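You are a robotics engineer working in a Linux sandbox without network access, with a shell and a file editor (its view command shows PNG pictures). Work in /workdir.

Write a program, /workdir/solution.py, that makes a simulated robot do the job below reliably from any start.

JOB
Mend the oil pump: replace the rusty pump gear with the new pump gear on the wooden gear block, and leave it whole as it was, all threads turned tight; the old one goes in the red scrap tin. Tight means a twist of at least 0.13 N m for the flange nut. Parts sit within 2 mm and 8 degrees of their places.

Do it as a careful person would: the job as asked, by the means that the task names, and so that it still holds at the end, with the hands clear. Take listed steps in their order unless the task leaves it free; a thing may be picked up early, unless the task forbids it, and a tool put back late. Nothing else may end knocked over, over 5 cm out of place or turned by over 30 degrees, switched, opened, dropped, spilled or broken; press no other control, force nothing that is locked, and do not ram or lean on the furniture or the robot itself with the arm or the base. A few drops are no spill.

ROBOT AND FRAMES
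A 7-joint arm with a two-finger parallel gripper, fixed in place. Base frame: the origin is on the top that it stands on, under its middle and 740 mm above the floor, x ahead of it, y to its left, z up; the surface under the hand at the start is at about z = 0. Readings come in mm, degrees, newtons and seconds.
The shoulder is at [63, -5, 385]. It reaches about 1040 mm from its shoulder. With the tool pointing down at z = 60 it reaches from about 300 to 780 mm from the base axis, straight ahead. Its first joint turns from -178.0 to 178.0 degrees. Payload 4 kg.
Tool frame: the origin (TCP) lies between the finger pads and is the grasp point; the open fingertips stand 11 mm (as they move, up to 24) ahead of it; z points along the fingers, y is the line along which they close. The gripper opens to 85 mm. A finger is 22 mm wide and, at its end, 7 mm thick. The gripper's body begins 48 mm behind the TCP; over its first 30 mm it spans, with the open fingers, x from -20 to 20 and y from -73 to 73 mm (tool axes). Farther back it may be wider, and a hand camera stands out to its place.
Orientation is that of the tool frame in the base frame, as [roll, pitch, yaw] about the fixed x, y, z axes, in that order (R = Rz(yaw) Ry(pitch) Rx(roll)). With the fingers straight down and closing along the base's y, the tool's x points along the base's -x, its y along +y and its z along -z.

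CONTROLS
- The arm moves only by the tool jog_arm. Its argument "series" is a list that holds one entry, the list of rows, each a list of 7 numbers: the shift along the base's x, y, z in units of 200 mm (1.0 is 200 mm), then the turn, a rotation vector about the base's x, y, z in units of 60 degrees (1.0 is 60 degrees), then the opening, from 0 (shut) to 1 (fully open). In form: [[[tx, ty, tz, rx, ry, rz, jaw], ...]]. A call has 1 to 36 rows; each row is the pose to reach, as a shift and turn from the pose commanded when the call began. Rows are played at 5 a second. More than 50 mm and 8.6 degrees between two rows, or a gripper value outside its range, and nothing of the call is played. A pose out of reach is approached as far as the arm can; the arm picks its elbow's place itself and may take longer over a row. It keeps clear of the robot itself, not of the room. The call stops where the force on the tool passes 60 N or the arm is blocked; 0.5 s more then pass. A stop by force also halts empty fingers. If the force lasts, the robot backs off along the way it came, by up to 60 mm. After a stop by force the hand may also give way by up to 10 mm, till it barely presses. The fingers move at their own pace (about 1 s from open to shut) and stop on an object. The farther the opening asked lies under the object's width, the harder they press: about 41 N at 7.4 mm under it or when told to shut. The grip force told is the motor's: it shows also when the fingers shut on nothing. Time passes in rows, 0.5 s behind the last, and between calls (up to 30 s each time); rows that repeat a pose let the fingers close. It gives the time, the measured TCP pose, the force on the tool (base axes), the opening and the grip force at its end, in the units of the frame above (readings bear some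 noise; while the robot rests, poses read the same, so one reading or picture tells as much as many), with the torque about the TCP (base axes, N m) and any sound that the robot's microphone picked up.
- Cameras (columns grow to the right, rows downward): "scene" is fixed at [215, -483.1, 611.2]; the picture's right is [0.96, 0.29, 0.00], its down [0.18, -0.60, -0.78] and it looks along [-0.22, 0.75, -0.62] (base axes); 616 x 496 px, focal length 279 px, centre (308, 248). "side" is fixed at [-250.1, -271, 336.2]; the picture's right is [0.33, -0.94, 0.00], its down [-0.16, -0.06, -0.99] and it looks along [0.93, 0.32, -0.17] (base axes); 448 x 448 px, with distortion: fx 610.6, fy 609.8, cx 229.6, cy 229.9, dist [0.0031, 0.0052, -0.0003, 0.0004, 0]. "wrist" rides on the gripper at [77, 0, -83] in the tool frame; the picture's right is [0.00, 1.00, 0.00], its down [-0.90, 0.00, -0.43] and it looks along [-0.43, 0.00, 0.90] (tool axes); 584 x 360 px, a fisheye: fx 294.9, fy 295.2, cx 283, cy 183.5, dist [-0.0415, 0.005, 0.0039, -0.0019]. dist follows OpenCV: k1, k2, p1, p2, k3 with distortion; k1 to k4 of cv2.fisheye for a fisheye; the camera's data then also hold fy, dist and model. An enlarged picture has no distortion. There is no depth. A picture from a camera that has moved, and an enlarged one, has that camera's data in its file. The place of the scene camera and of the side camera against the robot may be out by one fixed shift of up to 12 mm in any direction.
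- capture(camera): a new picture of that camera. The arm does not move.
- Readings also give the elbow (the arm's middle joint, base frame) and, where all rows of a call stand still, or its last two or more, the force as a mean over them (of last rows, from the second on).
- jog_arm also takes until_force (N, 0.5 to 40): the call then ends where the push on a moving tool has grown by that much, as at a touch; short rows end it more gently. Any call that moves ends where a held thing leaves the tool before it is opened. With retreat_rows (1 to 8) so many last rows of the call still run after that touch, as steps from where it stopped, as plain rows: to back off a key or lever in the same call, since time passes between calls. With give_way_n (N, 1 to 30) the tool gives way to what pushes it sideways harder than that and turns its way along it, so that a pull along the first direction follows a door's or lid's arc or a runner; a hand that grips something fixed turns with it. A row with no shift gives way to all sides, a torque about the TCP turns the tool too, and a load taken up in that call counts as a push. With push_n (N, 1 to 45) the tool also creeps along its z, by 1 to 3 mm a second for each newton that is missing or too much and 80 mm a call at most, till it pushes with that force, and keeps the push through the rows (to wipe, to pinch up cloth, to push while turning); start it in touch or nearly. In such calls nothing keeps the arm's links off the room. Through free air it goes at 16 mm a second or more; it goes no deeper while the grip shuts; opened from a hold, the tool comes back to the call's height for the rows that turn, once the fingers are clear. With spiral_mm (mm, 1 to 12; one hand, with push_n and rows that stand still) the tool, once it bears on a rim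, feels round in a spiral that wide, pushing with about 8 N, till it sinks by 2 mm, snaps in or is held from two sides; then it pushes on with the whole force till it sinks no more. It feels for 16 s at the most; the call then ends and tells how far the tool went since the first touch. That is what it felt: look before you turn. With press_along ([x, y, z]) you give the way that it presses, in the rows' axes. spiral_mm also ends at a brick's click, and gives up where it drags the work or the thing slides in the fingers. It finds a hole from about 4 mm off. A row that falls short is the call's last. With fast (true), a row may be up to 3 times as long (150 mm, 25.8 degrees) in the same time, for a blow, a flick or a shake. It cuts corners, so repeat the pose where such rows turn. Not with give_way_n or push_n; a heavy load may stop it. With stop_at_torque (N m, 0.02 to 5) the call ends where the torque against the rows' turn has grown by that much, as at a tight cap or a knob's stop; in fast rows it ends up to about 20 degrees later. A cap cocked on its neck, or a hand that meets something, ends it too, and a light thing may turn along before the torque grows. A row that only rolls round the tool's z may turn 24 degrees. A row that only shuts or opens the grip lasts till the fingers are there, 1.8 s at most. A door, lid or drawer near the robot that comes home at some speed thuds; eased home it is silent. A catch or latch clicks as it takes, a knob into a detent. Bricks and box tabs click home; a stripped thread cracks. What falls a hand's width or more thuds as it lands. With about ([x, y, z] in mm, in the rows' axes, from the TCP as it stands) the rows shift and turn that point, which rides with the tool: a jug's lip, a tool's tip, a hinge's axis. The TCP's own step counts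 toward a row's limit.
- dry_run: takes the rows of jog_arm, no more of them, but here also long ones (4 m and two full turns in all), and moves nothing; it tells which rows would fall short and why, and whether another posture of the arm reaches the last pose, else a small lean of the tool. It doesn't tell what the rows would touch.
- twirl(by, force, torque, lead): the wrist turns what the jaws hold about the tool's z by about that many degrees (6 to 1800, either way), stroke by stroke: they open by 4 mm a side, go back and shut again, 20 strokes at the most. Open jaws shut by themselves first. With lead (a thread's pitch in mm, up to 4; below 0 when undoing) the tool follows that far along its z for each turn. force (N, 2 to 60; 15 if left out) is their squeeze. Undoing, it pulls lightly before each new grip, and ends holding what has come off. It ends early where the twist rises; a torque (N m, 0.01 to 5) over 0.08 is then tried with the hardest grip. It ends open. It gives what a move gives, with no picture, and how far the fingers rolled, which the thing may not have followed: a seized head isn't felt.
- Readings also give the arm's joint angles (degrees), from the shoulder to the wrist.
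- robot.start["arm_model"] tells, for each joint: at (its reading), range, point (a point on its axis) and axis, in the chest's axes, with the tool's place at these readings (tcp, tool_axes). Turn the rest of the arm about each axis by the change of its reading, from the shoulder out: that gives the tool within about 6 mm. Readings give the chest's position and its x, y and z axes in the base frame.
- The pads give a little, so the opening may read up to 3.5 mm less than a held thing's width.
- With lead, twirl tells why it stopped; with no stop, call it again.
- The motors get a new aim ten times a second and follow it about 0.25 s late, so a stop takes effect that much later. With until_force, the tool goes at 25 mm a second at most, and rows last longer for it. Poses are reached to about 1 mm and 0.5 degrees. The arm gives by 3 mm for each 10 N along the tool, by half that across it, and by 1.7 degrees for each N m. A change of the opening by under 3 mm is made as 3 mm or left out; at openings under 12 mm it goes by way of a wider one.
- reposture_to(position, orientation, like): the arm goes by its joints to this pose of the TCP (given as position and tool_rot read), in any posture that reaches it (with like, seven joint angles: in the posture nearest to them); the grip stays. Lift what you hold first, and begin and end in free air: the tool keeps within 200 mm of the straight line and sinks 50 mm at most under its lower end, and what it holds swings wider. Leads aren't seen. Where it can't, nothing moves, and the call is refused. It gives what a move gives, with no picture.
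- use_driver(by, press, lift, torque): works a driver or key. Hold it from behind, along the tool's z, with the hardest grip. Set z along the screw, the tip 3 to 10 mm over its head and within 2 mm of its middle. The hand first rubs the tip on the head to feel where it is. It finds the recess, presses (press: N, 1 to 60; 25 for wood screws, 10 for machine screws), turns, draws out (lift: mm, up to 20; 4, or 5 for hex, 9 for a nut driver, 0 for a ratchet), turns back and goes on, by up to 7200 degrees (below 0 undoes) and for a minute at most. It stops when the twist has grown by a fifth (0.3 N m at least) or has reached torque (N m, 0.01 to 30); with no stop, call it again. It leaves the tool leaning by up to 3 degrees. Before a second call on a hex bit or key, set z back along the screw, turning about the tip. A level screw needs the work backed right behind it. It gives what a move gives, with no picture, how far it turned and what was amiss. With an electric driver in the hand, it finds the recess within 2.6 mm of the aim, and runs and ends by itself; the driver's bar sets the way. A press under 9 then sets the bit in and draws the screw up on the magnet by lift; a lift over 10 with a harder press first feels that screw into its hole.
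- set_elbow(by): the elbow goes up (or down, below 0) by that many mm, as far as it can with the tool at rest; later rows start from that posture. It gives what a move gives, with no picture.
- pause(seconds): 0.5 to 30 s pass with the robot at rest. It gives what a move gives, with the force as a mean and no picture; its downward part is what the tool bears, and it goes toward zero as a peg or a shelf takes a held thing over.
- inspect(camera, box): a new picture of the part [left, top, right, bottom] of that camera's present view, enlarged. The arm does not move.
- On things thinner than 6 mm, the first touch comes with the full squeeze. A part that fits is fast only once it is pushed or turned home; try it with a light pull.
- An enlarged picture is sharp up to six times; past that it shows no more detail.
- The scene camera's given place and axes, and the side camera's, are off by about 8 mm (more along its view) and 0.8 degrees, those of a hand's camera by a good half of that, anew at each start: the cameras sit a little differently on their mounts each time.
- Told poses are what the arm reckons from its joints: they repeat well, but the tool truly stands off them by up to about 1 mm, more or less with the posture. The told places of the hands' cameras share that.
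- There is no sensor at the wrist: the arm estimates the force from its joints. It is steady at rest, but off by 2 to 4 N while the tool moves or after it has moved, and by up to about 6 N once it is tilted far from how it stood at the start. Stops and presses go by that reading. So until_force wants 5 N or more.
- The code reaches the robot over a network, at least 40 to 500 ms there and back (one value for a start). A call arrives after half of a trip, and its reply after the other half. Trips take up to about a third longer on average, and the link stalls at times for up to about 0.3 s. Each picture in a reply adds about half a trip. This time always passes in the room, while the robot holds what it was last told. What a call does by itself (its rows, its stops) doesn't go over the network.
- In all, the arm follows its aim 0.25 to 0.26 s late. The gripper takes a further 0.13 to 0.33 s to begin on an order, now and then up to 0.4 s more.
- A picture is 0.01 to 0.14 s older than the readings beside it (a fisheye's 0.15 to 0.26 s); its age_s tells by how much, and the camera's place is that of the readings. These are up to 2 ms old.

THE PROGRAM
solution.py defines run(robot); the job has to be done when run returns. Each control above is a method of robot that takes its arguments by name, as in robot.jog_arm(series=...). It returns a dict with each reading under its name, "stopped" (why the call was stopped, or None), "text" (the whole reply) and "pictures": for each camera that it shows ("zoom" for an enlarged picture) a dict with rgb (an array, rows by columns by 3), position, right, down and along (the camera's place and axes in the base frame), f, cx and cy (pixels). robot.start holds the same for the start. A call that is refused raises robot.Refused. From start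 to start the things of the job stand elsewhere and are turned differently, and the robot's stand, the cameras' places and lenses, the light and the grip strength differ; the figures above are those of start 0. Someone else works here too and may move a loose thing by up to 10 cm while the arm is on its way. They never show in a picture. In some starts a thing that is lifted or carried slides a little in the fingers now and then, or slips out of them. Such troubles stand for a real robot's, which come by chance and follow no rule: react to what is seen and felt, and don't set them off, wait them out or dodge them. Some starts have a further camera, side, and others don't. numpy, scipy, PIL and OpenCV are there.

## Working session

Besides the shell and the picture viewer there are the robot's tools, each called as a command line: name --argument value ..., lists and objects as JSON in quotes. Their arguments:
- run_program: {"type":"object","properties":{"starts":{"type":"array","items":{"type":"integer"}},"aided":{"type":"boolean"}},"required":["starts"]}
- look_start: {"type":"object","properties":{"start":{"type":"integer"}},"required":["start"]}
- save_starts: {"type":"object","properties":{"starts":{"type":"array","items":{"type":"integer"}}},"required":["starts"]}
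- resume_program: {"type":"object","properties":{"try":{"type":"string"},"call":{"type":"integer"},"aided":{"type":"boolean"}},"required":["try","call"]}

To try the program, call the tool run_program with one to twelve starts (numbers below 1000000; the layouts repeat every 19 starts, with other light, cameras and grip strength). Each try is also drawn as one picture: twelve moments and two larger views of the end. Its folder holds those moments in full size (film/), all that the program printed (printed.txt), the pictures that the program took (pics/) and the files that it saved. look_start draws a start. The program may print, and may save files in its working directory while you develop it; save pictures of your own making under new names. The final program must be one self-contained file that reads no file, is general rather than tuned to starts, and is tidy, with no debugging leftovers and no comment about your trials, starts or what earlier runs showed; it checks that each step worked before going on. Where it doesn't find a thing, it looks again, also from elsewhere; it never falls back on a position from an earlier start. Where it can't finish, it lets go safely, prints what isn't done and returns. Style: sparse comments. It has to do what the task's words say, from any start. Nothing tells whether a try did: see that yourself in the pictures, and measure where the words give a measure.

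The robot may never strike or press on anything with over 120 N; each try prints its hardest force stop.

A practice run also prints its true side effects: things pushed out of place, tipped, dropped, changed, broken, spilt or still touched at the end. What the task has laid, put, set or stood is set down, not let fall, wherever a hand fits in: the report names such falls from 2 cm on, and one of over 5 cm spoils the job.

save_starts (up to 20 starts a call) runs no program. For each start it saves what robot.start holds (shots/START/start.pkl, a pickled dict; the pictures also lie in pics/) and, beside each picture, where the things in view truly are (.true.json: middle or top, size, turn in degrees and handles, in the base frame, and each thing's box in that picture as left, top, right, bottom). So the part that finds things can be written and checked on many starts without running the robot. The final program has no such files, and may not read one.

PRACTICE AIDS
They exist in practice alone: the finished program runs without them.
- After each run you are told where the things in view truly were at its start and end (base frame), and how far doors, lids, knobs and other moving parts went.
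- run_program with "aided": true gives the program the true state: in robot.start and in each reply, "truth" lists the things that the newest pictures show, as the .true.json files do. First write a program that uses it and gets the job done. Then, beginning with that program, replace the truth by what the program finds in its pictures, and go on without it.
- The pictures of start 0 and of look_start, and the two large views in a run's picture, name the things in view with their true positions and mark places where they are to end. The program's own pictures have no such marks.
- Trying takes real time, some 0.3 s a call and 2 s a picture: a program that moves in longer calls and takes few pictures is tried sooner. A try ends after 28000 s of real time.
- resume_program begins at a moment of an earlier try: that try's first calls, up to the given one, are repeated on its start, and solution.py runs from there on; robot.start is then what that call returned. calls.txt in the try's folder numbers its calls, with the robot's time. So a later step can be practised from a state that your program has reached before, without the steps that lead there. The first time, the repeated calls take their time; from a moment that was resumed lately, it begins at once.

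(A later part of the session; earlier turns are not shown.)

```bash
cd /workdir && ls && wc -l p[0-9]_*.py && cat build.py && cat p1_base.py p4_arm.py
```

```text
aided.py
bak
build.py
dev.py
e1.py
ed.py
exp.py
gv.py
lib0.py
lib1.py
ll.py
logs.py
mont.py
moved.py
p1_base.py
p2_vision.py
p3_parts.py
p4_arm.py
p5_table.py
p6_bench.py
p7_hand.py
p8_job.py
pic.py
pics
replay.py
rp.py
runs
shim.py
shots
slips.py
solution.py
start0
t1.py
t10.py
t11.py
t12.py
t13.py
t14.py
t15.py
t16.py
t17.py
t18.py
t19.py
t2.py
t20.py
t21.py
t22.py
t23.py
t24.py
t25.py
t26.py
t27.py
t28.py
t29.py
t3.py
t4.py
t5.py
t6.py
t7.py
t8.py
t9.py
tr.sh
traced.py
tt.sh
v
  104 p1_base.py
  327 p2_vision.py
  237 p3_parts.py
  201 p4_arm.py
   74 p5_table.py
  247 p6_bench.py
  283 p7_hand.py
  229 p8_job.py
 1702 total
import glob,sys
src='\n\n\n'.join(open(f).read().strip('\n') for f in sorted(glob.glob('/workdir/p[0-9]_*.py')))+'\n'
o=dict(FAULT='{}',MOST='5',SEED='0',EXTRA=''); o.update(a.split('=',1) for a in sys.argv[1:] if '=' in a)
if 'final' not in sys.argv:
    src+='FAULT=%(FAULT)s; MOST=%(MOST)s; SEED=%(SEED)s\n'%o+open('/workdir/shim.py').read().replace('exec(TRACED)',open('/workdir/traced.py').read()+(open(o['EXTRA']).read() if o['EXTRA'] else ''))
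compile(src,'solution.py','exec'); open('/workdir/solution.py','w').write(src); print(len(src.splitlines()),'lines')
"""Mend the oil pump: take it apart, swap the rusty gear for the new one, and rebuild it."""
import itertools
from collections import namedtuple
from functools import cached_property, lru_cache

import cv2
import numpy as np
from scipy import ndimage
from scipy.spatial.transform import Rotation

UP = np.array([0.0, 0.0, 1.0])
EYE = np.eye(3)
OPEN = 85.0


class Trouble(Exception):
    """The job cannot go on."""


# ---------------------------------------------------------------- geometry

def wrap(angle, period=360):
    return (angle + period / 2) % period - period / 2


def unit(angle):
    return np.array([np.cos(np.radians(angle)), np.sin(np.radians(angle)), 0.0])


def heading(v):
    return float(np.degrees(np.arctan2(v[1], v[0])))


def flat(p, z=0.0):
    return np.array([p[0], p[1], z], float)


def norm(v):
    return np.linalg.norm(v, axis=-1)


def turn(v):
    return Rotation.from_rotvec(np.asarray(v, float), degrees=True).as_matrix()


def rotvec(R):
    return Rotation.from_matrix(R).as_rotvec(degrees=True)


def spin(angle):
    return turn(angle * UP)


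def lean(axis):
    return float(np.degrees(np.arccos(np.clip(axis[2], -1, 1))))


def down(yaw):
    """Tool axes with the fingers straight down and the camera on the side of yaw."""
    return np.column_stack([unit(yaw), unit(yaw - 90), -UP])


def blurred(image, sigma):
    return cv2.GaussianBlur(np.float32(image), (0, 0), sigma)


def depth(mask):
    """How far inside a mask each cell lies."""
    return ndimage.distance_transform_edt(mask)


def grown(mask, radius):
    return depth(~mask) <= radius


def grid(*axes):
    return np.stack(np.meshgrid(*axes, indexing="ij"), -1).reshape(-1, len(axes)).astype(float)


def box_points(low, high, step):
    return grid(*[np.linspace(a, b, int(np.ceil((b - a) / step)) + 1) for a, b in zip(low, high)])


class Pose(namedtuple("Pose", "p R")):
    def __matmul__(self, other):
        return Pose(self.at(other.p), self.R @ other.R)

    def at(self, points):
        return np.asarray(points, float) @ self.R.T + self.p

    def shifted(self, shift):
        return Pose(self.p + shift, self.R)

    @property
    def inv(self):
        return Pose(-self.R.T @ self.p, self.R.T)

    @property
    def yaw(self):
        return heading(self.R[:, 0])

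    @property
    def axis(self):
        return self.R[:, 2]
# ---------------------------------------------------------------- arm and hand camera

UPPER_ARM, FOREARM, WRIST = 421.0, 314.0, 310.0


class Slipped(Exception):
    """The held part has left the fingers."""


class Blocked(Trouble):
    """The arm met something where it expected free air."""


def tilt_and_yaw(R):
    axis = np.cross(-UP, R[:, 2])
    tilt = axis / max(norm(axis), 1e-9) * lean(-R[:, 2])
    return tilt, heading((turn(-tilt) @ R)[:, 0])


def apart(a, b):
    return norm(a.p - b.p) + 0.5 * norm(rotvec(a.R @ b.R.T))


def between(start, goal, step=38.0):
    shift, rotation = goal.p - start.p, rotvec(goal.R @ start.R.T)
    count = int(np.ceil(max(1, norm(shift) / step, norm(rotation) / 8)))
    return [Pose(start.p + shift * t, turn(rotation * t) @ start.R) for t in np.arange(1, count + 1) / count]


class Arm:
    """Turns absolute poses into the robot's rows, which count from the commanded pose (aim)."""

    def __init__(self, robot):
        self.robot = robot
        self.hub = flat(robot.start["arm_model"]["point"][0])
        self.shoulder = flat(self.hub, robot.start["chest position"][2] + robot.start["arm_model"]["point"][1][2])
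        self.held_width = None
        self.read(robot.start, reset=True)
        self.jaw = OPEN

    def read(self, reply, reset=False):
        self.reply, self.width = reply, reply["width"]
        self.pose = Pose(np.array(reply["position"], float),
                         Rotation.from_euler("xyz", reply["tool_rot"], degrees=True).as_matrix())
        if reset:
            self.aim = self.pose
        if self.held_width and ("left the tool" in (reply["stopped"] or "") or self.width < 0.6 * self.held_width):
            self.held_width = None
            raise Slipped
        return reply

    def rows(self, poses, jaws):
        return [[[float(v) for v in (*(pose.p - self.aim.p) / 200, *rotvec(pose.R @ self.aim.R.T) / 60, jaw / OPEN)]
                 for pose, jaw in zip(poses, jaws)]]

    def play(self, poses, jaw=None, **guards):
        """Run through poses; False if the call was stopped or fell short."""
        jaws = np.broadcast_to(self.jaw if jaw is None else jaw, len(poses))
        for i in range(0, len(poses), 36):
            reply = self.robot.jog_arm(series=self.rows(poses[i:i + 36], jaws[i:i + 36]), **guards)
            self.aim, self.jaw = poses[i:i + 36][-1], jaws[i:i + 36][-1]
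            ended = bool(reply["stopped"]) or "out of reach" in reply["text"]
            self.read(reply, reset=ended)
            if ended:
                return False
        return True

    def fly(self, poses, jaw=None):
        """Run through poses in free air, and keep the aim in step with the readings; False if it fell short."""
        jaws = np.broadcast_to(self.jaw if jaw is None else jaw, len(poses))
        way = [self.aim] + poses
        arrived = self.play(poses + poses[-1:], np.r_[jaws, jaws[-1]])
        if self.reply["stopped"]:
            back = way[:max(1, np.argmin([apart(pose, self.pose) for pose in way]))][::-1]
            self.play(between(self.aim, back[0]) + back)
            raise Blocked("the arm was stopped on its way")
        share = 1.0 if norm(self.pose.p - self.aim.p) > 3 else 0.3
        self.aim = Pose(self.aim.p + share * (self.pose.p - self.aim.p),
                        turn(share * rotvec(self.pose.R @ self.aim.R.T)) @ self.aim.R)
        return arrived

    def feel(self, goal, force=7):
        """Go straight to goal; False if something was touched first."""
        return self.play(between(self.aim, goal, 15), until_force=force)

    def spiral(self):
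        """Feel round for the hole under what the tool bears on."""
        self.read(self.robot.jog_arm(series=self.rows([self.aim] * 2, [self.jaw] * 2), push_n=8, spiral_mm=3), reset=True)

    def grip(self, width):
        self.held_width = None
        self.play([self.aim], width)

    def bearing(self, point):
        return heading(point - self.hub)

    def radius(self, point):
        return norm(point[..., :2] - self.hub[:2])

    def within_reach(self, point):
        far = np.interp(point[2], (140, 220, 330), (725, 700, 650))
        return self.hub + np.clip(self.radius(point), 285, far) * unit(self.bearing(point)) + point[2] * UP

    def roll(self, pose):
        """About where the last joint stands at a pose."""
        return wrap(tilt_and_yaw(pose.R)[1] - self.bearing(pose.p))

    def at_ease(self, pose):
        """Whether the elbow and the wrist keep off their stops at a pose."""
        line = pose.p - WRIST * pose.axis - self.shoulder
        span = norm(line)
        if not 241 + lean(-pose.axis) / 2 < span < UPPER_ARM + FOREARM - 5:
            return False
        along, across = (span ** 2 + FOREARM ** 2 - UPPER_ARM ** 2) / (2 * span), line * line[2] / span ** 2 - UP
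        forearm = along * line / span + np.sqrt(FOREARM ** 2 - along ** 2) * across / norm(across)
        return forearm @ pose.axis > FOREARM * unit(108)[0]

    def reaches(self, *poses):
        return "would fall short" not in self.robot.dry_run(series=self.rows(poses, [self.jaw] * len(poses)))

    def arc(self, start, goal):
        """Poses round the arm's foot that never wind the wrist past its stop."""
        joint = self.reply["joint angles"][6]
        ends = np.array([[self.bearing(pose.p), self.radius(pose.p), pose.p[2], self.roll(pose), *tilt_and_yaw(pose.R)[0]]
                         for pose in (start, goal)])
        ends[0, 3] = joint + wrap(ends[0, 3] - joint)
        span = ends[1] - ends[0]
        length = norm([np.radians(span[0]) * ends[:, 1].max(), span[1], span[2]])
        count = int(np.ceil(max(1, length / 38, (abs(span[0] + span[3]) + norm(span[4:])) / 8)))
        return [Pose(self.hub + radius * unit(bearing) + z * UP, turn(tilt) @ down(bearing + roll))
                for bearing, radius, z, roll, *tilt in np.linspace(*ends, count + 1)[1:]]

    def travel(self, goal, level, jaw=None, rise=38):
        """Up to level, across, and down to goal."""
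        for _ in range(4):
            start, end = (Pose(flat(pose.p, max(level, pose.p[2])), pose.R) for pose in (self.aim, goal))
            if level > 200:
                start = Pose(self.within_reach(start.p), start.R)
            lift = between(self.aim, start, rise) if start.p[2] > self.aim.p[2] + 0.5 else []
            path = self.arc(start, end) + (between(end, goal) if end.p[2] > goal.p[2] else [])
            if self.fly(lift + path, [self.jaw] * len(lift) + [self.jaw if jaw is None else jaw] * len(path)):
                return
            if apart(self.pose, goal) < 6:
                return
            self.ease()
        raise Blocked("the arm does not reach where it has to go")

    def ease(self):
        """A small step away from the stops: up, more upright and towards the middle of the reach."""
        tilt, yaw = tilt_and_yaw(self.aim.R)
        step = 10 * UP + 5 * np.sign(480 - self.radius(self.aim.p)) * unit(self.bearing(self.aim.p))
        self.fly(between(self.aim, Pose(self.aim.p + step, turn(0.8 * tilt) @ down(yaw))))

    def unwind(self, bearing):
        """Go back to the plain posture, at that bearing, if the wrist has flipped; True if it had."""
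        if max(abs(self.reply["joint angles"][i]) for i in (2, 4)) < 92:
            return False
        level = max(180, self.aim.p[2])
        try:
            self.travel(Pose(self.hub + 285 * unit(bearing) + 180 * UP, down(bearing)), level, OPEN)
        except Blocked:
            if self.pose.p[2] < 175:
                raise
        try:
            self.read(self.robot.reposture_to(position=self.reply["position"], orientation=self.reply["tool_rot"],
                                              like=[bearing, 22, 0, 134, 0, 25, 0]), reset=True)
        except self.robot.Refused:
            pass
        return True


class Eye:
    """The hand camera, hung on the tool pose that the arm tells."""

    def __init__(self, arm):
        self.arm = arm
        self.wide = View(arm.robot.start["pictures"]["wrist"])
        self.seat = arm.pose.inv @ self.wide.camera
        self.mount = Pose(self.wide.camera.R.T @ (self.wide.camera.p - arm.pose.p), EYE)

    def view(self, reply, name):
        return View(reply["pictures"][name], self.mount, self.arm.pose, self.arm.width)

    def capture(self):
        return self.view(self.arm.robot.capture(camera="wrist"), "wrist")

    def zoom(self, centre, half):
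        size = np.array(self.wide.rgb.shape[1::-1])
        low = np.clip(centre - half, 0, np.maximum(size - 2 * half, 0))
        box = [int(v) for v in (*low, *np.minimum(low + 2 * half, size))]
        return self.view(self.arm.robot.inspect(camera="wrist", box=box), "zoom")

    def look(self, point, radius):
        """An enlarged view of a ball of that radius."""
        self.wide.camera = Pose(self.arm.pose.p, self.arm.pose.R @ self.seat.R) @ self.mount
        half = self.wide.lens["f"] * np.arctan(radius / norm(point - self.wide.camera.p))
        return self.zoom(self.wide.project(point), max(half, 49))

    def tiles(self):
        size = np.array(self.wide.rgb.shape[1::-1])
        return [self.zoom(size / 2 + shift, 100) for shift in grid((-92, 92), (-80, 80))]
```

```bash
cd /workdir && cat p7_hand.py p8_job.py
```

```text
# ---------------------------------------------------------------- handling parts

CARRY = STUD_TOP + 8


class Jammed(Exception):
    """The held part does not go into its place."""


class Hand:
    """Picks parts up, however they lie, and sets them down."""

    def __init__(self, bench):
        self.bench, self.arm, self.eye = bench, bench.arm, bench.eye
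        self.part = self.held = None

    def clash(self, heights, tool, *widths):
        """By how much the hand would dip into things."""
        points = tool.at(np.vstack([hand_points(width) for width in widths]))
        return (heights[self.bench.table.index(points)] - points[:, 2]).max()

    def comfortable(self, tool):
        """Whether a tool pose keeps the wrist off its stops and does not swing the arm out towards the room."""
        arm, wrist = self.arm, tool.p - WRIST * tool.axis
        swing, span = (abs(wrap(arm.bearing(p) - arm.bearing(self.bench.pump.p))) for p in (wrist, tool.p))
        outward = arm.radius(wrist) < arm.radius(tool.p) - 150 and abs(arm.roll(tool)) < 75
        back = tool.shifted(-35 * tool.axis)
        return (abs(arm.roll(tool)) < 125 and swing < max(span + 12, 30) and lean(-tool.axis) < (57 if outward else 47)
                and all(map(arm.at_ease, (tool, back, Pose(flat(back.p, max(back.p[2], LOW + 20)), tool.R)))))

    def choose_grip(self, part, failed):
        """The best grip that has room for the hand, with its opening; None if there is none."""
        lowest = part.pose.at(part.shape.hull)[:, 2].min()
        on_wood = lowest > 10 and self.bench.clutter[self.bench.table.index(part.pose.p)]
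        heights = np.maximum(self.bench.heights(part, lowest if on_wood else 40), lowest - 4)
        for grips in (part.grips(part.pose), part.makeshift_grips(part.pose)):
            options = []
            for grip in grips:
                tool = part.pose @ grip.tool
                if self.comfortable(tool) and not any(apart(tool, other) < 7 for other in failed):
                    awkward = isinstance(part, Lid) and abs(self.arm.roll(part.seat @ grip.tool)) > 120
                    options.append((-grip.cost - 0.1 * abs(self.arm.roll(tool)) - 50 * awkward, grip, tool))
            for margin, spare in ((9, 15), (3, 15), (3, 8)):
                widened = ndimage.maximum_filter(heights, margin)
                for _, grip, tool in best_of(options):
                    if (self.clash(widened, tool, grip.width + spare, grip.width) < 0.5
                            and self.arm.reaches(tool.shifted(-35 * tool.axis), tool)):
                        return grip, grip.width + spare
        return None

    def confirm(self, part):
        """A last look from close by; False if the part is no longer there."""
        view = self.eye.look(part.pose.p, part.size + 10)
        self.bench.screen(part, [view])
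        if view.sees(view.outline(part.shape, part.pose)[0]).mean() < 0.3:
            return True
        pose = search([view], part.shape, [part.pose.R], patch(part.pose.p, 3, 0.6))[0][1]
        pose = fit([view], part.shape, pose, (2, 2, 0.2, 0.3, 0.3, 4), reach=1.5)
        if agreement([view], part.shape, pose) < 0.75 * part.plain:
            part.misses.append(part.pose.p)
            return False
        part.pose = pose
        return True

    def grasp(self, part, grip, opening):
        """Close the fingers on a part; False if that failed."""
        arm, tool = self.arm, part.pose @ grip.tool
        self.bench.unwind()
        try:
            arm.travel(tool.shifted(-35 * tool.axis), max(LOW, part.top(part.pose) + 45), opening)
        except Blocked:
            return False
        if self.confirm(part):
            tool = part.pose @ grip.tool
            arm.fly(between(arm.aim, tool.shifted(-24 * tool.axis)))
            if arm.feel(tool) or norm(arm.pose.p - tool.p) < 1.5:
                arm.grip(0)
                if abs(arm.width - grip.width - 1) < (4 if grip.true else 6):
                    self.part, self.held, arm.held_width, part.misses = part, grip.tool.inv, arm.width, []
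                    return True
            self.let_go(opening)
        part.sure = False
        return False

    def pushes(self, part):
        """Where shut fingers could start a push on a part and by how much to go, each with a merit."""
        table, heights = self.bench.table, self.bench.heights(part)
        widened, free = ndimage.maximum_filter(heights, 5), depth(table.floor & (heights == 0))
        points = part.pose.at(part.shape.skin[::5])
        for angle, reach, side in itertools.product(part.pose.yaw + np.arange(0, 360, 15), (75, 45), (0, 0.25, -0.25, 0.5, -0.5)):
            way, across = unit(angle), unit(angle + 90)
            shifts = np.linspace(0, reach * way, 8)
            snags = [(heights[table.index(points + shift)] - points[:, 2]).max() for shift in shifts[:-1]]
            line = part.pose.p + side * part.size * across
            ahead = points[np.abs((points - line) @ across) < 6]
            if len(ahead) and max(snags) < max(snags[0], 0) + 2:
                rear = ahead[ahead @ way < (ahead @ way).min() + 3]
                foot = line + ((rear[0] - line) @ way - 17) * way
                for z, yaw in itertools.product(np.arange(1.5, rear[:, 2].max() - 1.5, 3), angle + np.arange(0, 360, 45)):
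                    start = Pose(flat(foot, z + finger_tip(0)), down(yaw))
                    if self.comfortable(start) and all(self.clash(widened, start.shifted(s), 0) < 0 for s in shifts):
                        yield free[table.index(points + shifts[-1])].mean() - 20 * abs(side), start, shifts[-1]
                        break

    def shove(self, part):
        """Push a part that the fingers cannot get round towards open table."""
        arm, pushes = self.arm, best_of(self.pushes(part))
        part.sure = False
        if not pushes:
            part.misses.append(part.pose.p)
            return
        _, start, shift = pushes[0]
        arm.travel(Pose(flat(start.p, LOW), start.R), LOW, 0)
        if arm.feel(start):
            arm.feel(start.shifted(shift), 14)
            arm.fly([arm.aim.shifted(-0.05 * shift)])
        part.pose = part.pose.shifted(0.8 * flat(arm.aim.p - start.p))
        arm.fly(between(arm.aim, Pose(flat(arm.aim.p, LOW), start.R)))

    def take(self, part):
        """End with a part held true; one that lies badly is first laid better."""
        failed, near = [], part.pose.p
        for _ in range(12):
            if not part.sure:
                self.bench.hunt(part, near)
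            choice = self.choose_grip(part, failed)
            if choice is None:
                self.shove(part)
            elif not self.grasp(part, *choice):
                failed.append(part.pose @ choice[0].tool)
            elif choice[0].true:
                return
            else:
                self.right(part)
                near = part.pose.p
        raise Trouble(f"the {part.name} could not be picked up")

    def let_go(self, opening=None):
        arm = self.arm
        self.part = None
        arm.grip(opening or min(arm.width + 14, OPEN))
        arm.fly(between(arm.aim, arm.aim.shifted(-35 * arm.aim.axis), 18))

    def carry(self, pose):
        """Bring the held part to a pose, over the studs."""
        arm, goal = self.arm, pose @ self.held.inv
        hang = max(-(self.held.at(self.part.shape.hull) @ tool.R[2]).min() for tool in (arm.aim, goal))
        arm.travel(goal, CARRY + hang, rise=14)

    def check_hold(self):
        """Measure how the part sits in the fingers."""
        arm, shape = self.arm, self.part.shape
        pose = arm.pose @ self.held
        view = self.eye.look(pose.p, self.part.size + 8)
        slack = (3, 1, 0.7, 0.3, 1.5, 2)
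        best = fit([view], shape, pose, slack, arm.pose.R)
        turns = [turn(a * arm.pose.R[:, 1]) @ pose.R for a in (0, -4, 4, -8, 8, -13, 13)]
        slid = search([view], shape, turns, patch(pose.p, 8, 0.8, arm.pose.R.T[::2]), most=80)[0][1]
        slid = fit([view], shape, slid, (3, 1, 3, 1, 4, 4), arm.pose.R)
        if agreement([view], shape, slid) > agreement([view], shape, best) + 0.06:
            best = slid
        if agreement([view], shape, best) > 0.85 * self.part.plain:
            self.held = arm.pose.inv @ best

    def gap(self, pose):
        return (self.arm.pose @ self.held).p[2] - pose.p[2]

    def set_down(self, pose, slack=9):
        """Lower the held part till it stands, and let go; False if it did not meet its ground within slack of there."""
        arm, part = self.arm, self.part
        self.carry(pose.shifted(60 * UP))
        tool = pose @ self.held.inv
        if arm.feel(tool.shifted(12 * UP), 9):
            arm.feel(tool.shifted(-max(6, slack / 3) * UP), 6)
        if not arm.reply["stopped"] or self.gap(pose) > slack:
            return False
        part.pose, part.sure = pose, abs(self.gap(pose)) < 9
        self.let_go()
        return True

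    def places(self, part, turns, near):
        """Poses on bare table, away from its edge, where a held part and the hand have room; best first."""
        bench, table, arm = self.bench, self.bench.table, self.arm
        heights = bench.heights(part)
        free = depth(table.floor & (heights == 0))
        open_way = depth(heights == bench.fixed)
        heights = ndimage.maximum_filter(heights, 15)
        points = table.cells[::10, ::10].reshape(-1, 3)
        points = points[np.abs(arm.radius(points) - 480) < 185]
        ways = np.linspace(points, flat(part.seat.p), 8)
        crossings = np.maximum(part.size - open_way[table.index(ways)], 0).mean(0)
        bother = norm(points - flat(near)) + 3 * crossings + 1.5 * np.maximum(150 - bench.inland[table.index(points)], 0)
        options = []
        for cost, R in turns:
            spare = np.min([free[table.index(points + x * flat(R[:, 0]))] - radius for x, radius in part.room], 0)
            merits = 3 * np.minimum(spare, 22) - cost - bother
            rest = grounded(part.shape, R)
            sink = -(rest @ self.held.inv).at(hand_points(arm.width + 14))[:, 2].min()
            if sink < 6:
                rest = rest.shifted(max(sink, 0) * UP)
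                options += [(merit, rest.shifted(p)) for merit, p in zip(merits[spare > 0], points[spare > 0])]
        for _, pose in best_of(options):
            tool = pose @ self.held.inv
            if self.comfortable(tool) and self.clash(heights, tool, arm.width + 14) < 0.5 and arm.reaches(tool):
                yield pose

    def lay(self, part, choices, slacks):
        """Set the held part down at the first good place that the choices give."""
        for slack in slacks:
            pose = next(choices(), None)
            if pose is None:
                break
            if self.set_down(pose, slack):
                return
            self.bench.table.floor &= norm(self.bench.table.cells - flat(pose.p)) > 40
        raise Trouble(f"there is no room to put the {part.name} down")

    def park(self, part):
        if isinstance(part, Lid):
            yaw, near = part.seat.yaw, part.seat.p
        else:
            yaw, near = (self.arm.aim @ self.held).yaw, 2.2 * part.seat.p - 1.2 * self.bench.pump.p
        turns = [(abs(a) / 2, spin(yaw + a)) for a in (0, 30, -30, 60, -60, 90, -90)]
        self.lay(part, lambda: self.places(part, turns, near), (9, 60, 60))

    def right(self, part):
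        """Lay a part that is held askew down nearer to upright, its upper end towards the arm."""
        arm, pose = self.arm, part.pose
        way = heading(pose.axis - 0.6 * (lean(pose.axis) > 150) * arm.aim.axis)
        roll = part.facet * round(heading((turn((0, -lean(pose.axis), 0)) @ spin(-way) @ pose.R)[:, 0]) / part.facet)
        near = arm.hub + np.clip(arm.radius(pose.p), 480, 600) * unit(arm.bearing(pose.p))

        def choices():
            for tilt in (*part.stages, lean(pose.axis)):
                R, aimed = turn((0, tilt, 0)) @ spin(roll), tilt > 30
                swings = (0, 35, -35, 65, -65) if aimed else range(-180, 180, 30)
                turns = [(abs(a) * aimed, spin(arm.bearing(near) + 180 + a) @ R) for a in swings]
                yield from (place for place in self.places(part, turns, near) if not aimed or arm.radius(place.p) > 420)
            yield from self.places(part, [(0, spin(a) @ pose.R) for a in range(0, 360, 45)], near)

        self.lay(part, choices, (60, 60, 60))
        part.sure = False

    def insert(self, seat, entry, slack):
        """Lower the held part from entry above its seat till it is within slack of it."""
        arm = self.arm
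        self.carry(seat.shifted(entry * UP))
        for attempt in range(3):
            self.check_hold()
            arm.fly(between(arm.aim, seat.shifted(entry * UP) @ self.held.inv))
            for _ in range(3):
                arm.feel(seat.shifted(-3.5 * UP) @ self.held.inv, 8)
                stuck = self.gap(seat)
                if stuck < slack:
                    return
                if attempt > 0:
                    arm.spiral()
                if self.gap(seat) > stuck - 1.5:
                    break
                seat = Pose(flat((arm.pose @ self.held).p, seat.p[2]), seat.R)
            arm.fly(between(arm.aim, arm.aim.shifted((entry - self.gap(seat)) * UP), 12))
        raise Jammed

    def transfer(self, part, put):
        """Take a part and put it, gripping it anew whenever it slips from the fingers or jams."""
        for _ in range(8):
            try:
                if self.part is not part:
                    self.take(part)
                try:
                    return put(part)
                except Jammed:
                    self.park(part)
                    part.sure = False
            except Slipped:
                self.lose(part)
        raise Trouble(f"the {part.name} could not be brought to its place")

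    def lose(self, part):
        pose = self.arm.pose @ self.held
        ground = self.bench.heights(part)[self.bench.table.index(pose.p)]
        part.pose, part.sure = grounded(part.shape, pose.R).shifted(flat(pose.p, min(ground, 45))), False
        self.let_go(OPEN)
# ---------------------------------------------------------------- the job

THREAD = 9.0
TWIST = 0.3
NUT_OPENING = 30.0


class Job:
    def __init__(self, robot):
        self.bench = Bench(robot)
        self.hand = Hand(self.bench)
        self.arm, self.eye = self.bench.arm, self.bench.eye

    def seat(self, x, z):
        return self.bench.pump @ Pose(np.array([x, 0, z]), EYE)

    def look_round(self):
        self.bench.take_bearings()
        shape = nut_shape()
        self.nuts = [Nut("flange nut", shape, self.seat(x, NUT_Z), self.seat(x, NUT_Z)) for x in (STUD_X, -STUD_X)]
        self.cover = Lid("pump cover", cover_shape(), self.seat(0, COVER_Z), 4, ends_alike=False, grey=True)
        self.plate = Lid("wear plate", plate_shape(), self.seat(0, PLATE_Z), -1.5, ends_alike=True, grey=False)
        self.new = Gear("new gear", gear_shape(), None, self.seat(0, GEAR_Z))
        self.bench.parts += [*self.nuts, self.cover, self.plate, self.new]
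        spots = self.bench.strange_spots(self.new, self.bench.table)
        guesses = self.bench.guesses(self.new, self.bench.table, spots, self.new.rests)
        self.new.pose = guesses[0][1] if guesses else self.seat(0, GEAR_Z)

    def read_nut(self, nut):
        """See how high a nut sits on its stud and how it is turned; False if it is not there."""
        roll = np.clip(self.arm.roll(self.arm.aim), -100, 100)
        for roll in (roll, wrap(roll + 80, 240), wrap(roll + 160, 240)):
            self.bench.hover(nut.seat.p, LOW + 5, roll)
            view = self.eye.look(nut.seat.p + 10 * UP, 24)
            places = stack(patch(nut.seat.p, 1.2, 0.6), range(0, 18))
            pose = search([view], nut.shape, tipped([0], range(0, 60, 10)), places)[0][1]
            pose = fit([view], nut.shape, pose, (1, 1, 1, 0.1, 0.1, 10), reach=1.5)
            # The height is where the line of sight passes the stud.
            ray = pose.p - view.camera.p
            z = pose.p[2] + ray[2] * (flat(nut.seat.p - pose.p) @ ray) / (flat(ray) @ ray)
            nut.pose, nut.sure = Pose(flat(nut.seat.p, z), spin(pose.yaw)), agreement([view], nut.shape, pose) > 0.35
            if nut.sure:
                break
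        return nut.sure

    def spin_nut(self, nut, sense, strokes):
        """Half turns that follow the thread (sense 1 undoes); they end early at a twist, and with the jaws shut."""
        arm = self.arm
        grip = min(nut.grips(nut.pose), key=lambda grip: abs(arm.roll(nut.pose @ grip.tool) + 90 * sense))
        start = nut.pose @ grip.tool
        if norm(arm.aim.p - start.p) > 5:
            arm.travel(start.shifted(22 * UP), LOW, NUT_OPENING)
            if not arm.feel(start):
                raise Trouble("the fingers did not get round the nut")
        for stroke in range(strokes):
            sweep = [Pose(start.p, spin(sense * angle) @ start.R) for angle in np.linspace(0, 180, 9)]
            if stroke or norm(rotvec(arm.aim.R @ start.R.T)) > 20:
                arm.play([arm.aim] + [Pose(arm.aim.p, pose.R) for pose in sweep[-2::-1]] + [start], NUT_OPENING)
            arm.grip(0)
            if abs(arm.width - nut.width) > 5:
                raise Trouble("the fingers did not close on the nut")
            if not arm.play(sweep[1:], **({"stop_at_torque": TWIST + 0.1} if sense < 0 else {})):
                break
            start = start.shifted(sense * PITCH / 2 * UP)
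            nut.pose = nut.pose.shifted(sense * PITCH / 2 * UP)
        return (Pose(np.zeros(3), spin(180)) @ grip.tool).inv

    def undo_nut(self, nut):
        arm, hand = self.arm, self.hand
        if not self.read_nut(nut):
            raise Trouble("a nut was not seen on its stud")
        nut.pose = Pose(nut.seat.p, nut.pose.R)
        for strokes in (13, 2, 2, 3):
            hand.held = self.spin_nut(nut, 1, strokes)
            hand.part, arm.held_width, top = nut, arm.width, arm.aim
            try:
                if arm.feel(top.shifted(7 * UP), 8):
                    break
                arm.fly([top])
            except Slipped:
                hand.lose(nut)
                break
            hand.part = arm.held_width = None
        else:
            raise Trouble("a nut would not come off")
        hand.transfer(nut, hand.park)

    def start_nut(self, nut):
        hand = self.hand
        yaw = (self.arm.aim @ hand.held).yaw + self.arm.bearing(nut.seat.p) - self.arm.bearing(self.arm.aim.p)
        hand.insert(Pose(nut.seat.p + THREAD * UP, spin(yaw)), 12, 3)
        hand.let_go(NUT_OPENING)

    def do_up_nut(self, nut):
        arm = self.arm
        self.hand.transfer(nut, self.start_nut)
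        tight = False
        for _ in range(6):
            if not self.read_nut(nut) or nut.pose.p[2] > NUT_Z + THREAD + 3:
                nut.sure = False
                self.hand.transfer(nut, self.start_nut)
                continue
            height = nut.pose.p[2] - NUT_Z
            if tight and height < 3.5:
                nut.pose = Pose(nut.seat.p, nut.pose.R)
                return
            self.spin_nut(nut, -1, max(0, round(2 * min(height, THREAD) / PITCH) - 2))
            reply = arm.read(arm.robot.twirl(by=1080, lead=PITCH, torque=TWIST, force=20), reset=True)
            arm.jaw, tight = arm.width, "rose to the torque" in reply["text"]
            self.hand.let_go(NUT_OPENING)
        raise Trouble("a nut would not tighten")

    def read_gears(self):
        """The poses of the gears in the open pump, each with how well it is seen and how brown it is."""
        bench = self.bench
        bench.hover(bench.pump.p, LOW + 5, wrap(bench.pump.yaw - self.arm.bearing(bench.pump.p), 180))
        view = self.eye.look(bench.pump.p + 55 * UP, 55)
        found = []
        for x in (GEAR_X, -GEAR_X):
            seat = self.seat(x, GEAR_Z)
            pose = search([view], gear_face_shape(), tipped([0], range(0, 36, 3)), patch(seat.p, 1.5, 0.5))[0][1]
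            pose = fit([view], gear_face_shape(), pose, (1, 1, 0.2, 0.2, 0.2, 5), reach=1)
            face = pose.at(np.vstack([np.c_[circle(r), np.full(40, z)] for r, z in ((9.5, 10), (3, 28))]))
            r, _, b = np.median(view.sample(view.colours(), view.project(face)), axis=0)
            found.append((Pose(seat.p, spin(pose.yaw)), agreement([view], gear_face_shape(), pose), r - b))
        return found

    def lift_out_rusty_gear(self):
        (good, _, grey), (rusty, _, brown) = sorted(self.read_gears(), key=lambda item: item[2])
        if brown - grey < 0.25:
            raise Trouble("neither gear looks rusty")
        self.good = Gear("sound gear", self.new.shape, good, good)
        self.rusty = Gear("rusty gear", self.new.shape, rusty, rusty, grey=False)
        self.new.seat = rusty
        self.bench.parts += [self.good, self.rusty]
        for _ in range(3):
            try:
                self.hand.transfer(self.rusty, self.scrap)
            except Trouble:
                if self.hand.part or not self.in_tin(self.rusty):
                    raise
            if self.in_tin(self.rusty):
                return
            self.bench.find_tin(self.bench.tin.pose.p)
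        raise Trouble("the rusty gear could not be set into the tin")

    def in_tin(self, gear):
        return (np.abs(self.bench.tin.pose.inv.at(gear.pose.p)) < (50, 40, 35)).all()

    def scrap(self, gear):
        bench, hand = self.bench, self.hand
        yaw = (self.arm.aim @ hand.held).yaw + self.arm.bearing(bench.tin.pose.p) - self.arm.bearing(self.arm.aim.p)
        hand.carry(Pose(bench.tin.pose.p + (CARRY + 28) * UP, spin(yaw)))
        if not (bench.see_tin(bench.tin.pose.p) and hand.set_down(Pose(bench.tin.pose.p + 32 * UP, spin(yaw)))):
            hand.park(gear)

    def mesh(self, gear):
        hand, pump = self.hand, self.bench.pump
        along = self.arm.bearing(gear.seat.p) + wrap(pump.yaw - self.arm.bearing(gear.seat.p), 180)
        offset = (Pose(np.zeros(3), down(along)) @ hand.held).yaw
        yaw = offset + wrap(2 * pump.yaw + 18 - self.good.pose.yaw - offset, 36)
        hand.insert(Pose(gear.seat.p, spin(yaw)), 44, 2)
        gear.pose = Pose(gear.seat.p, spin(yaw))
        hand.let_go()

    def fit_new_gear(self):
        for _ in range(3):
            self.hand.transfer(self.new, self.mesh)
            if all(score > 0.3 for _, score, _ in self.read_gears()):
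                return
            self.new.sure = False
        raise Trouble("the new gear does not sit in the pump")

    def lay_on(self, lid):
        hand, seat = self.hand, lid.seat
        if abs(self.arm.roll(seat @ hand.held.inv)) > 120:
            seat = Pose(seat.p, seat.R @ spin(180))
        hand.insert(seat, CARRY - 2 - seat.at(lid.shape.hull)[:, 2].min(), 1.5)
        lid.pose = seat
        hand.let_go()

    def fit_lid(self, lid):
        for _ in range(3):
            self.hand.transfer(lid, self.lay_on)
            lid.sure = False
            if self.bench.examine(lid, lid.pose) and norm(lid.pose.p - lid.seat.p) < 2.2 and lean(lid.pose.axis) < 2:
                return
        raise Trouble(f"the {lid.name} does not sit on the pump")

    def steps(self):
        return [("finding the pump", self.look_round),
                ("taking off the first nut", lambda: self.undo_nut(self.nuts[0])),
                ("taking off the second nut", lambda: self.undo_nut(self.nuts[1])),
                ("taking off the cover", lambda: self.hand.transfer(self.cover, self.hand.park)),
                ("taking off the wear plate", lambda: self.hand.transfer(self.plate, self.hand.park)),
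                ("scrapping the rusty gear", self.lift_out_rusty_gear),
                ("fitting the new gear", self.fit_new_gear),
                ("fitting the wear plate", lambda: self.fit_lid(self.plate)),
                ("fitting the cover", lambda: self.fit_lid(self.cover)),
                ("tightening the first nut", lambda: self.do_up_nut(self.nuts[0])),
                ("tightening the second nut", lambda: self.do_up_nut(self.nuts[1]))]

    def withdraw(self):
        """Put down what the hand holds and lift it clear."""
        arm, hand = self.arm, self.hand
        try:
            if hand.part is not None:
                hand.park(hand.part)
        except Slipped:
            pass
        if arm.jaw == 0:
            arm.grip(min(arm.width + 12, OPEN))
        arm.fly(between(arm.aim, Pose(flat(arm.aim.p, max(arm.aim.p[2], MIDDLE)), arm.aim.R), 25))


def run(robot):
    job = Job(robot)
    steps = job.steps()
    try:
        while steps:
            steps[0][1]()
            steps.pop(0)
        print("The pump is mended.")
    except (Trouble, robot.Refused) as trouble:
        print(f"Stopped: {trouble}. Not done: {', '.join(name for name, _ in steps)}.")
    try:
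        job.withdraw()
    except (Trouble, robot.Refused) as trouble:
        print(f"The hand is not clear: {trouble}.")
```

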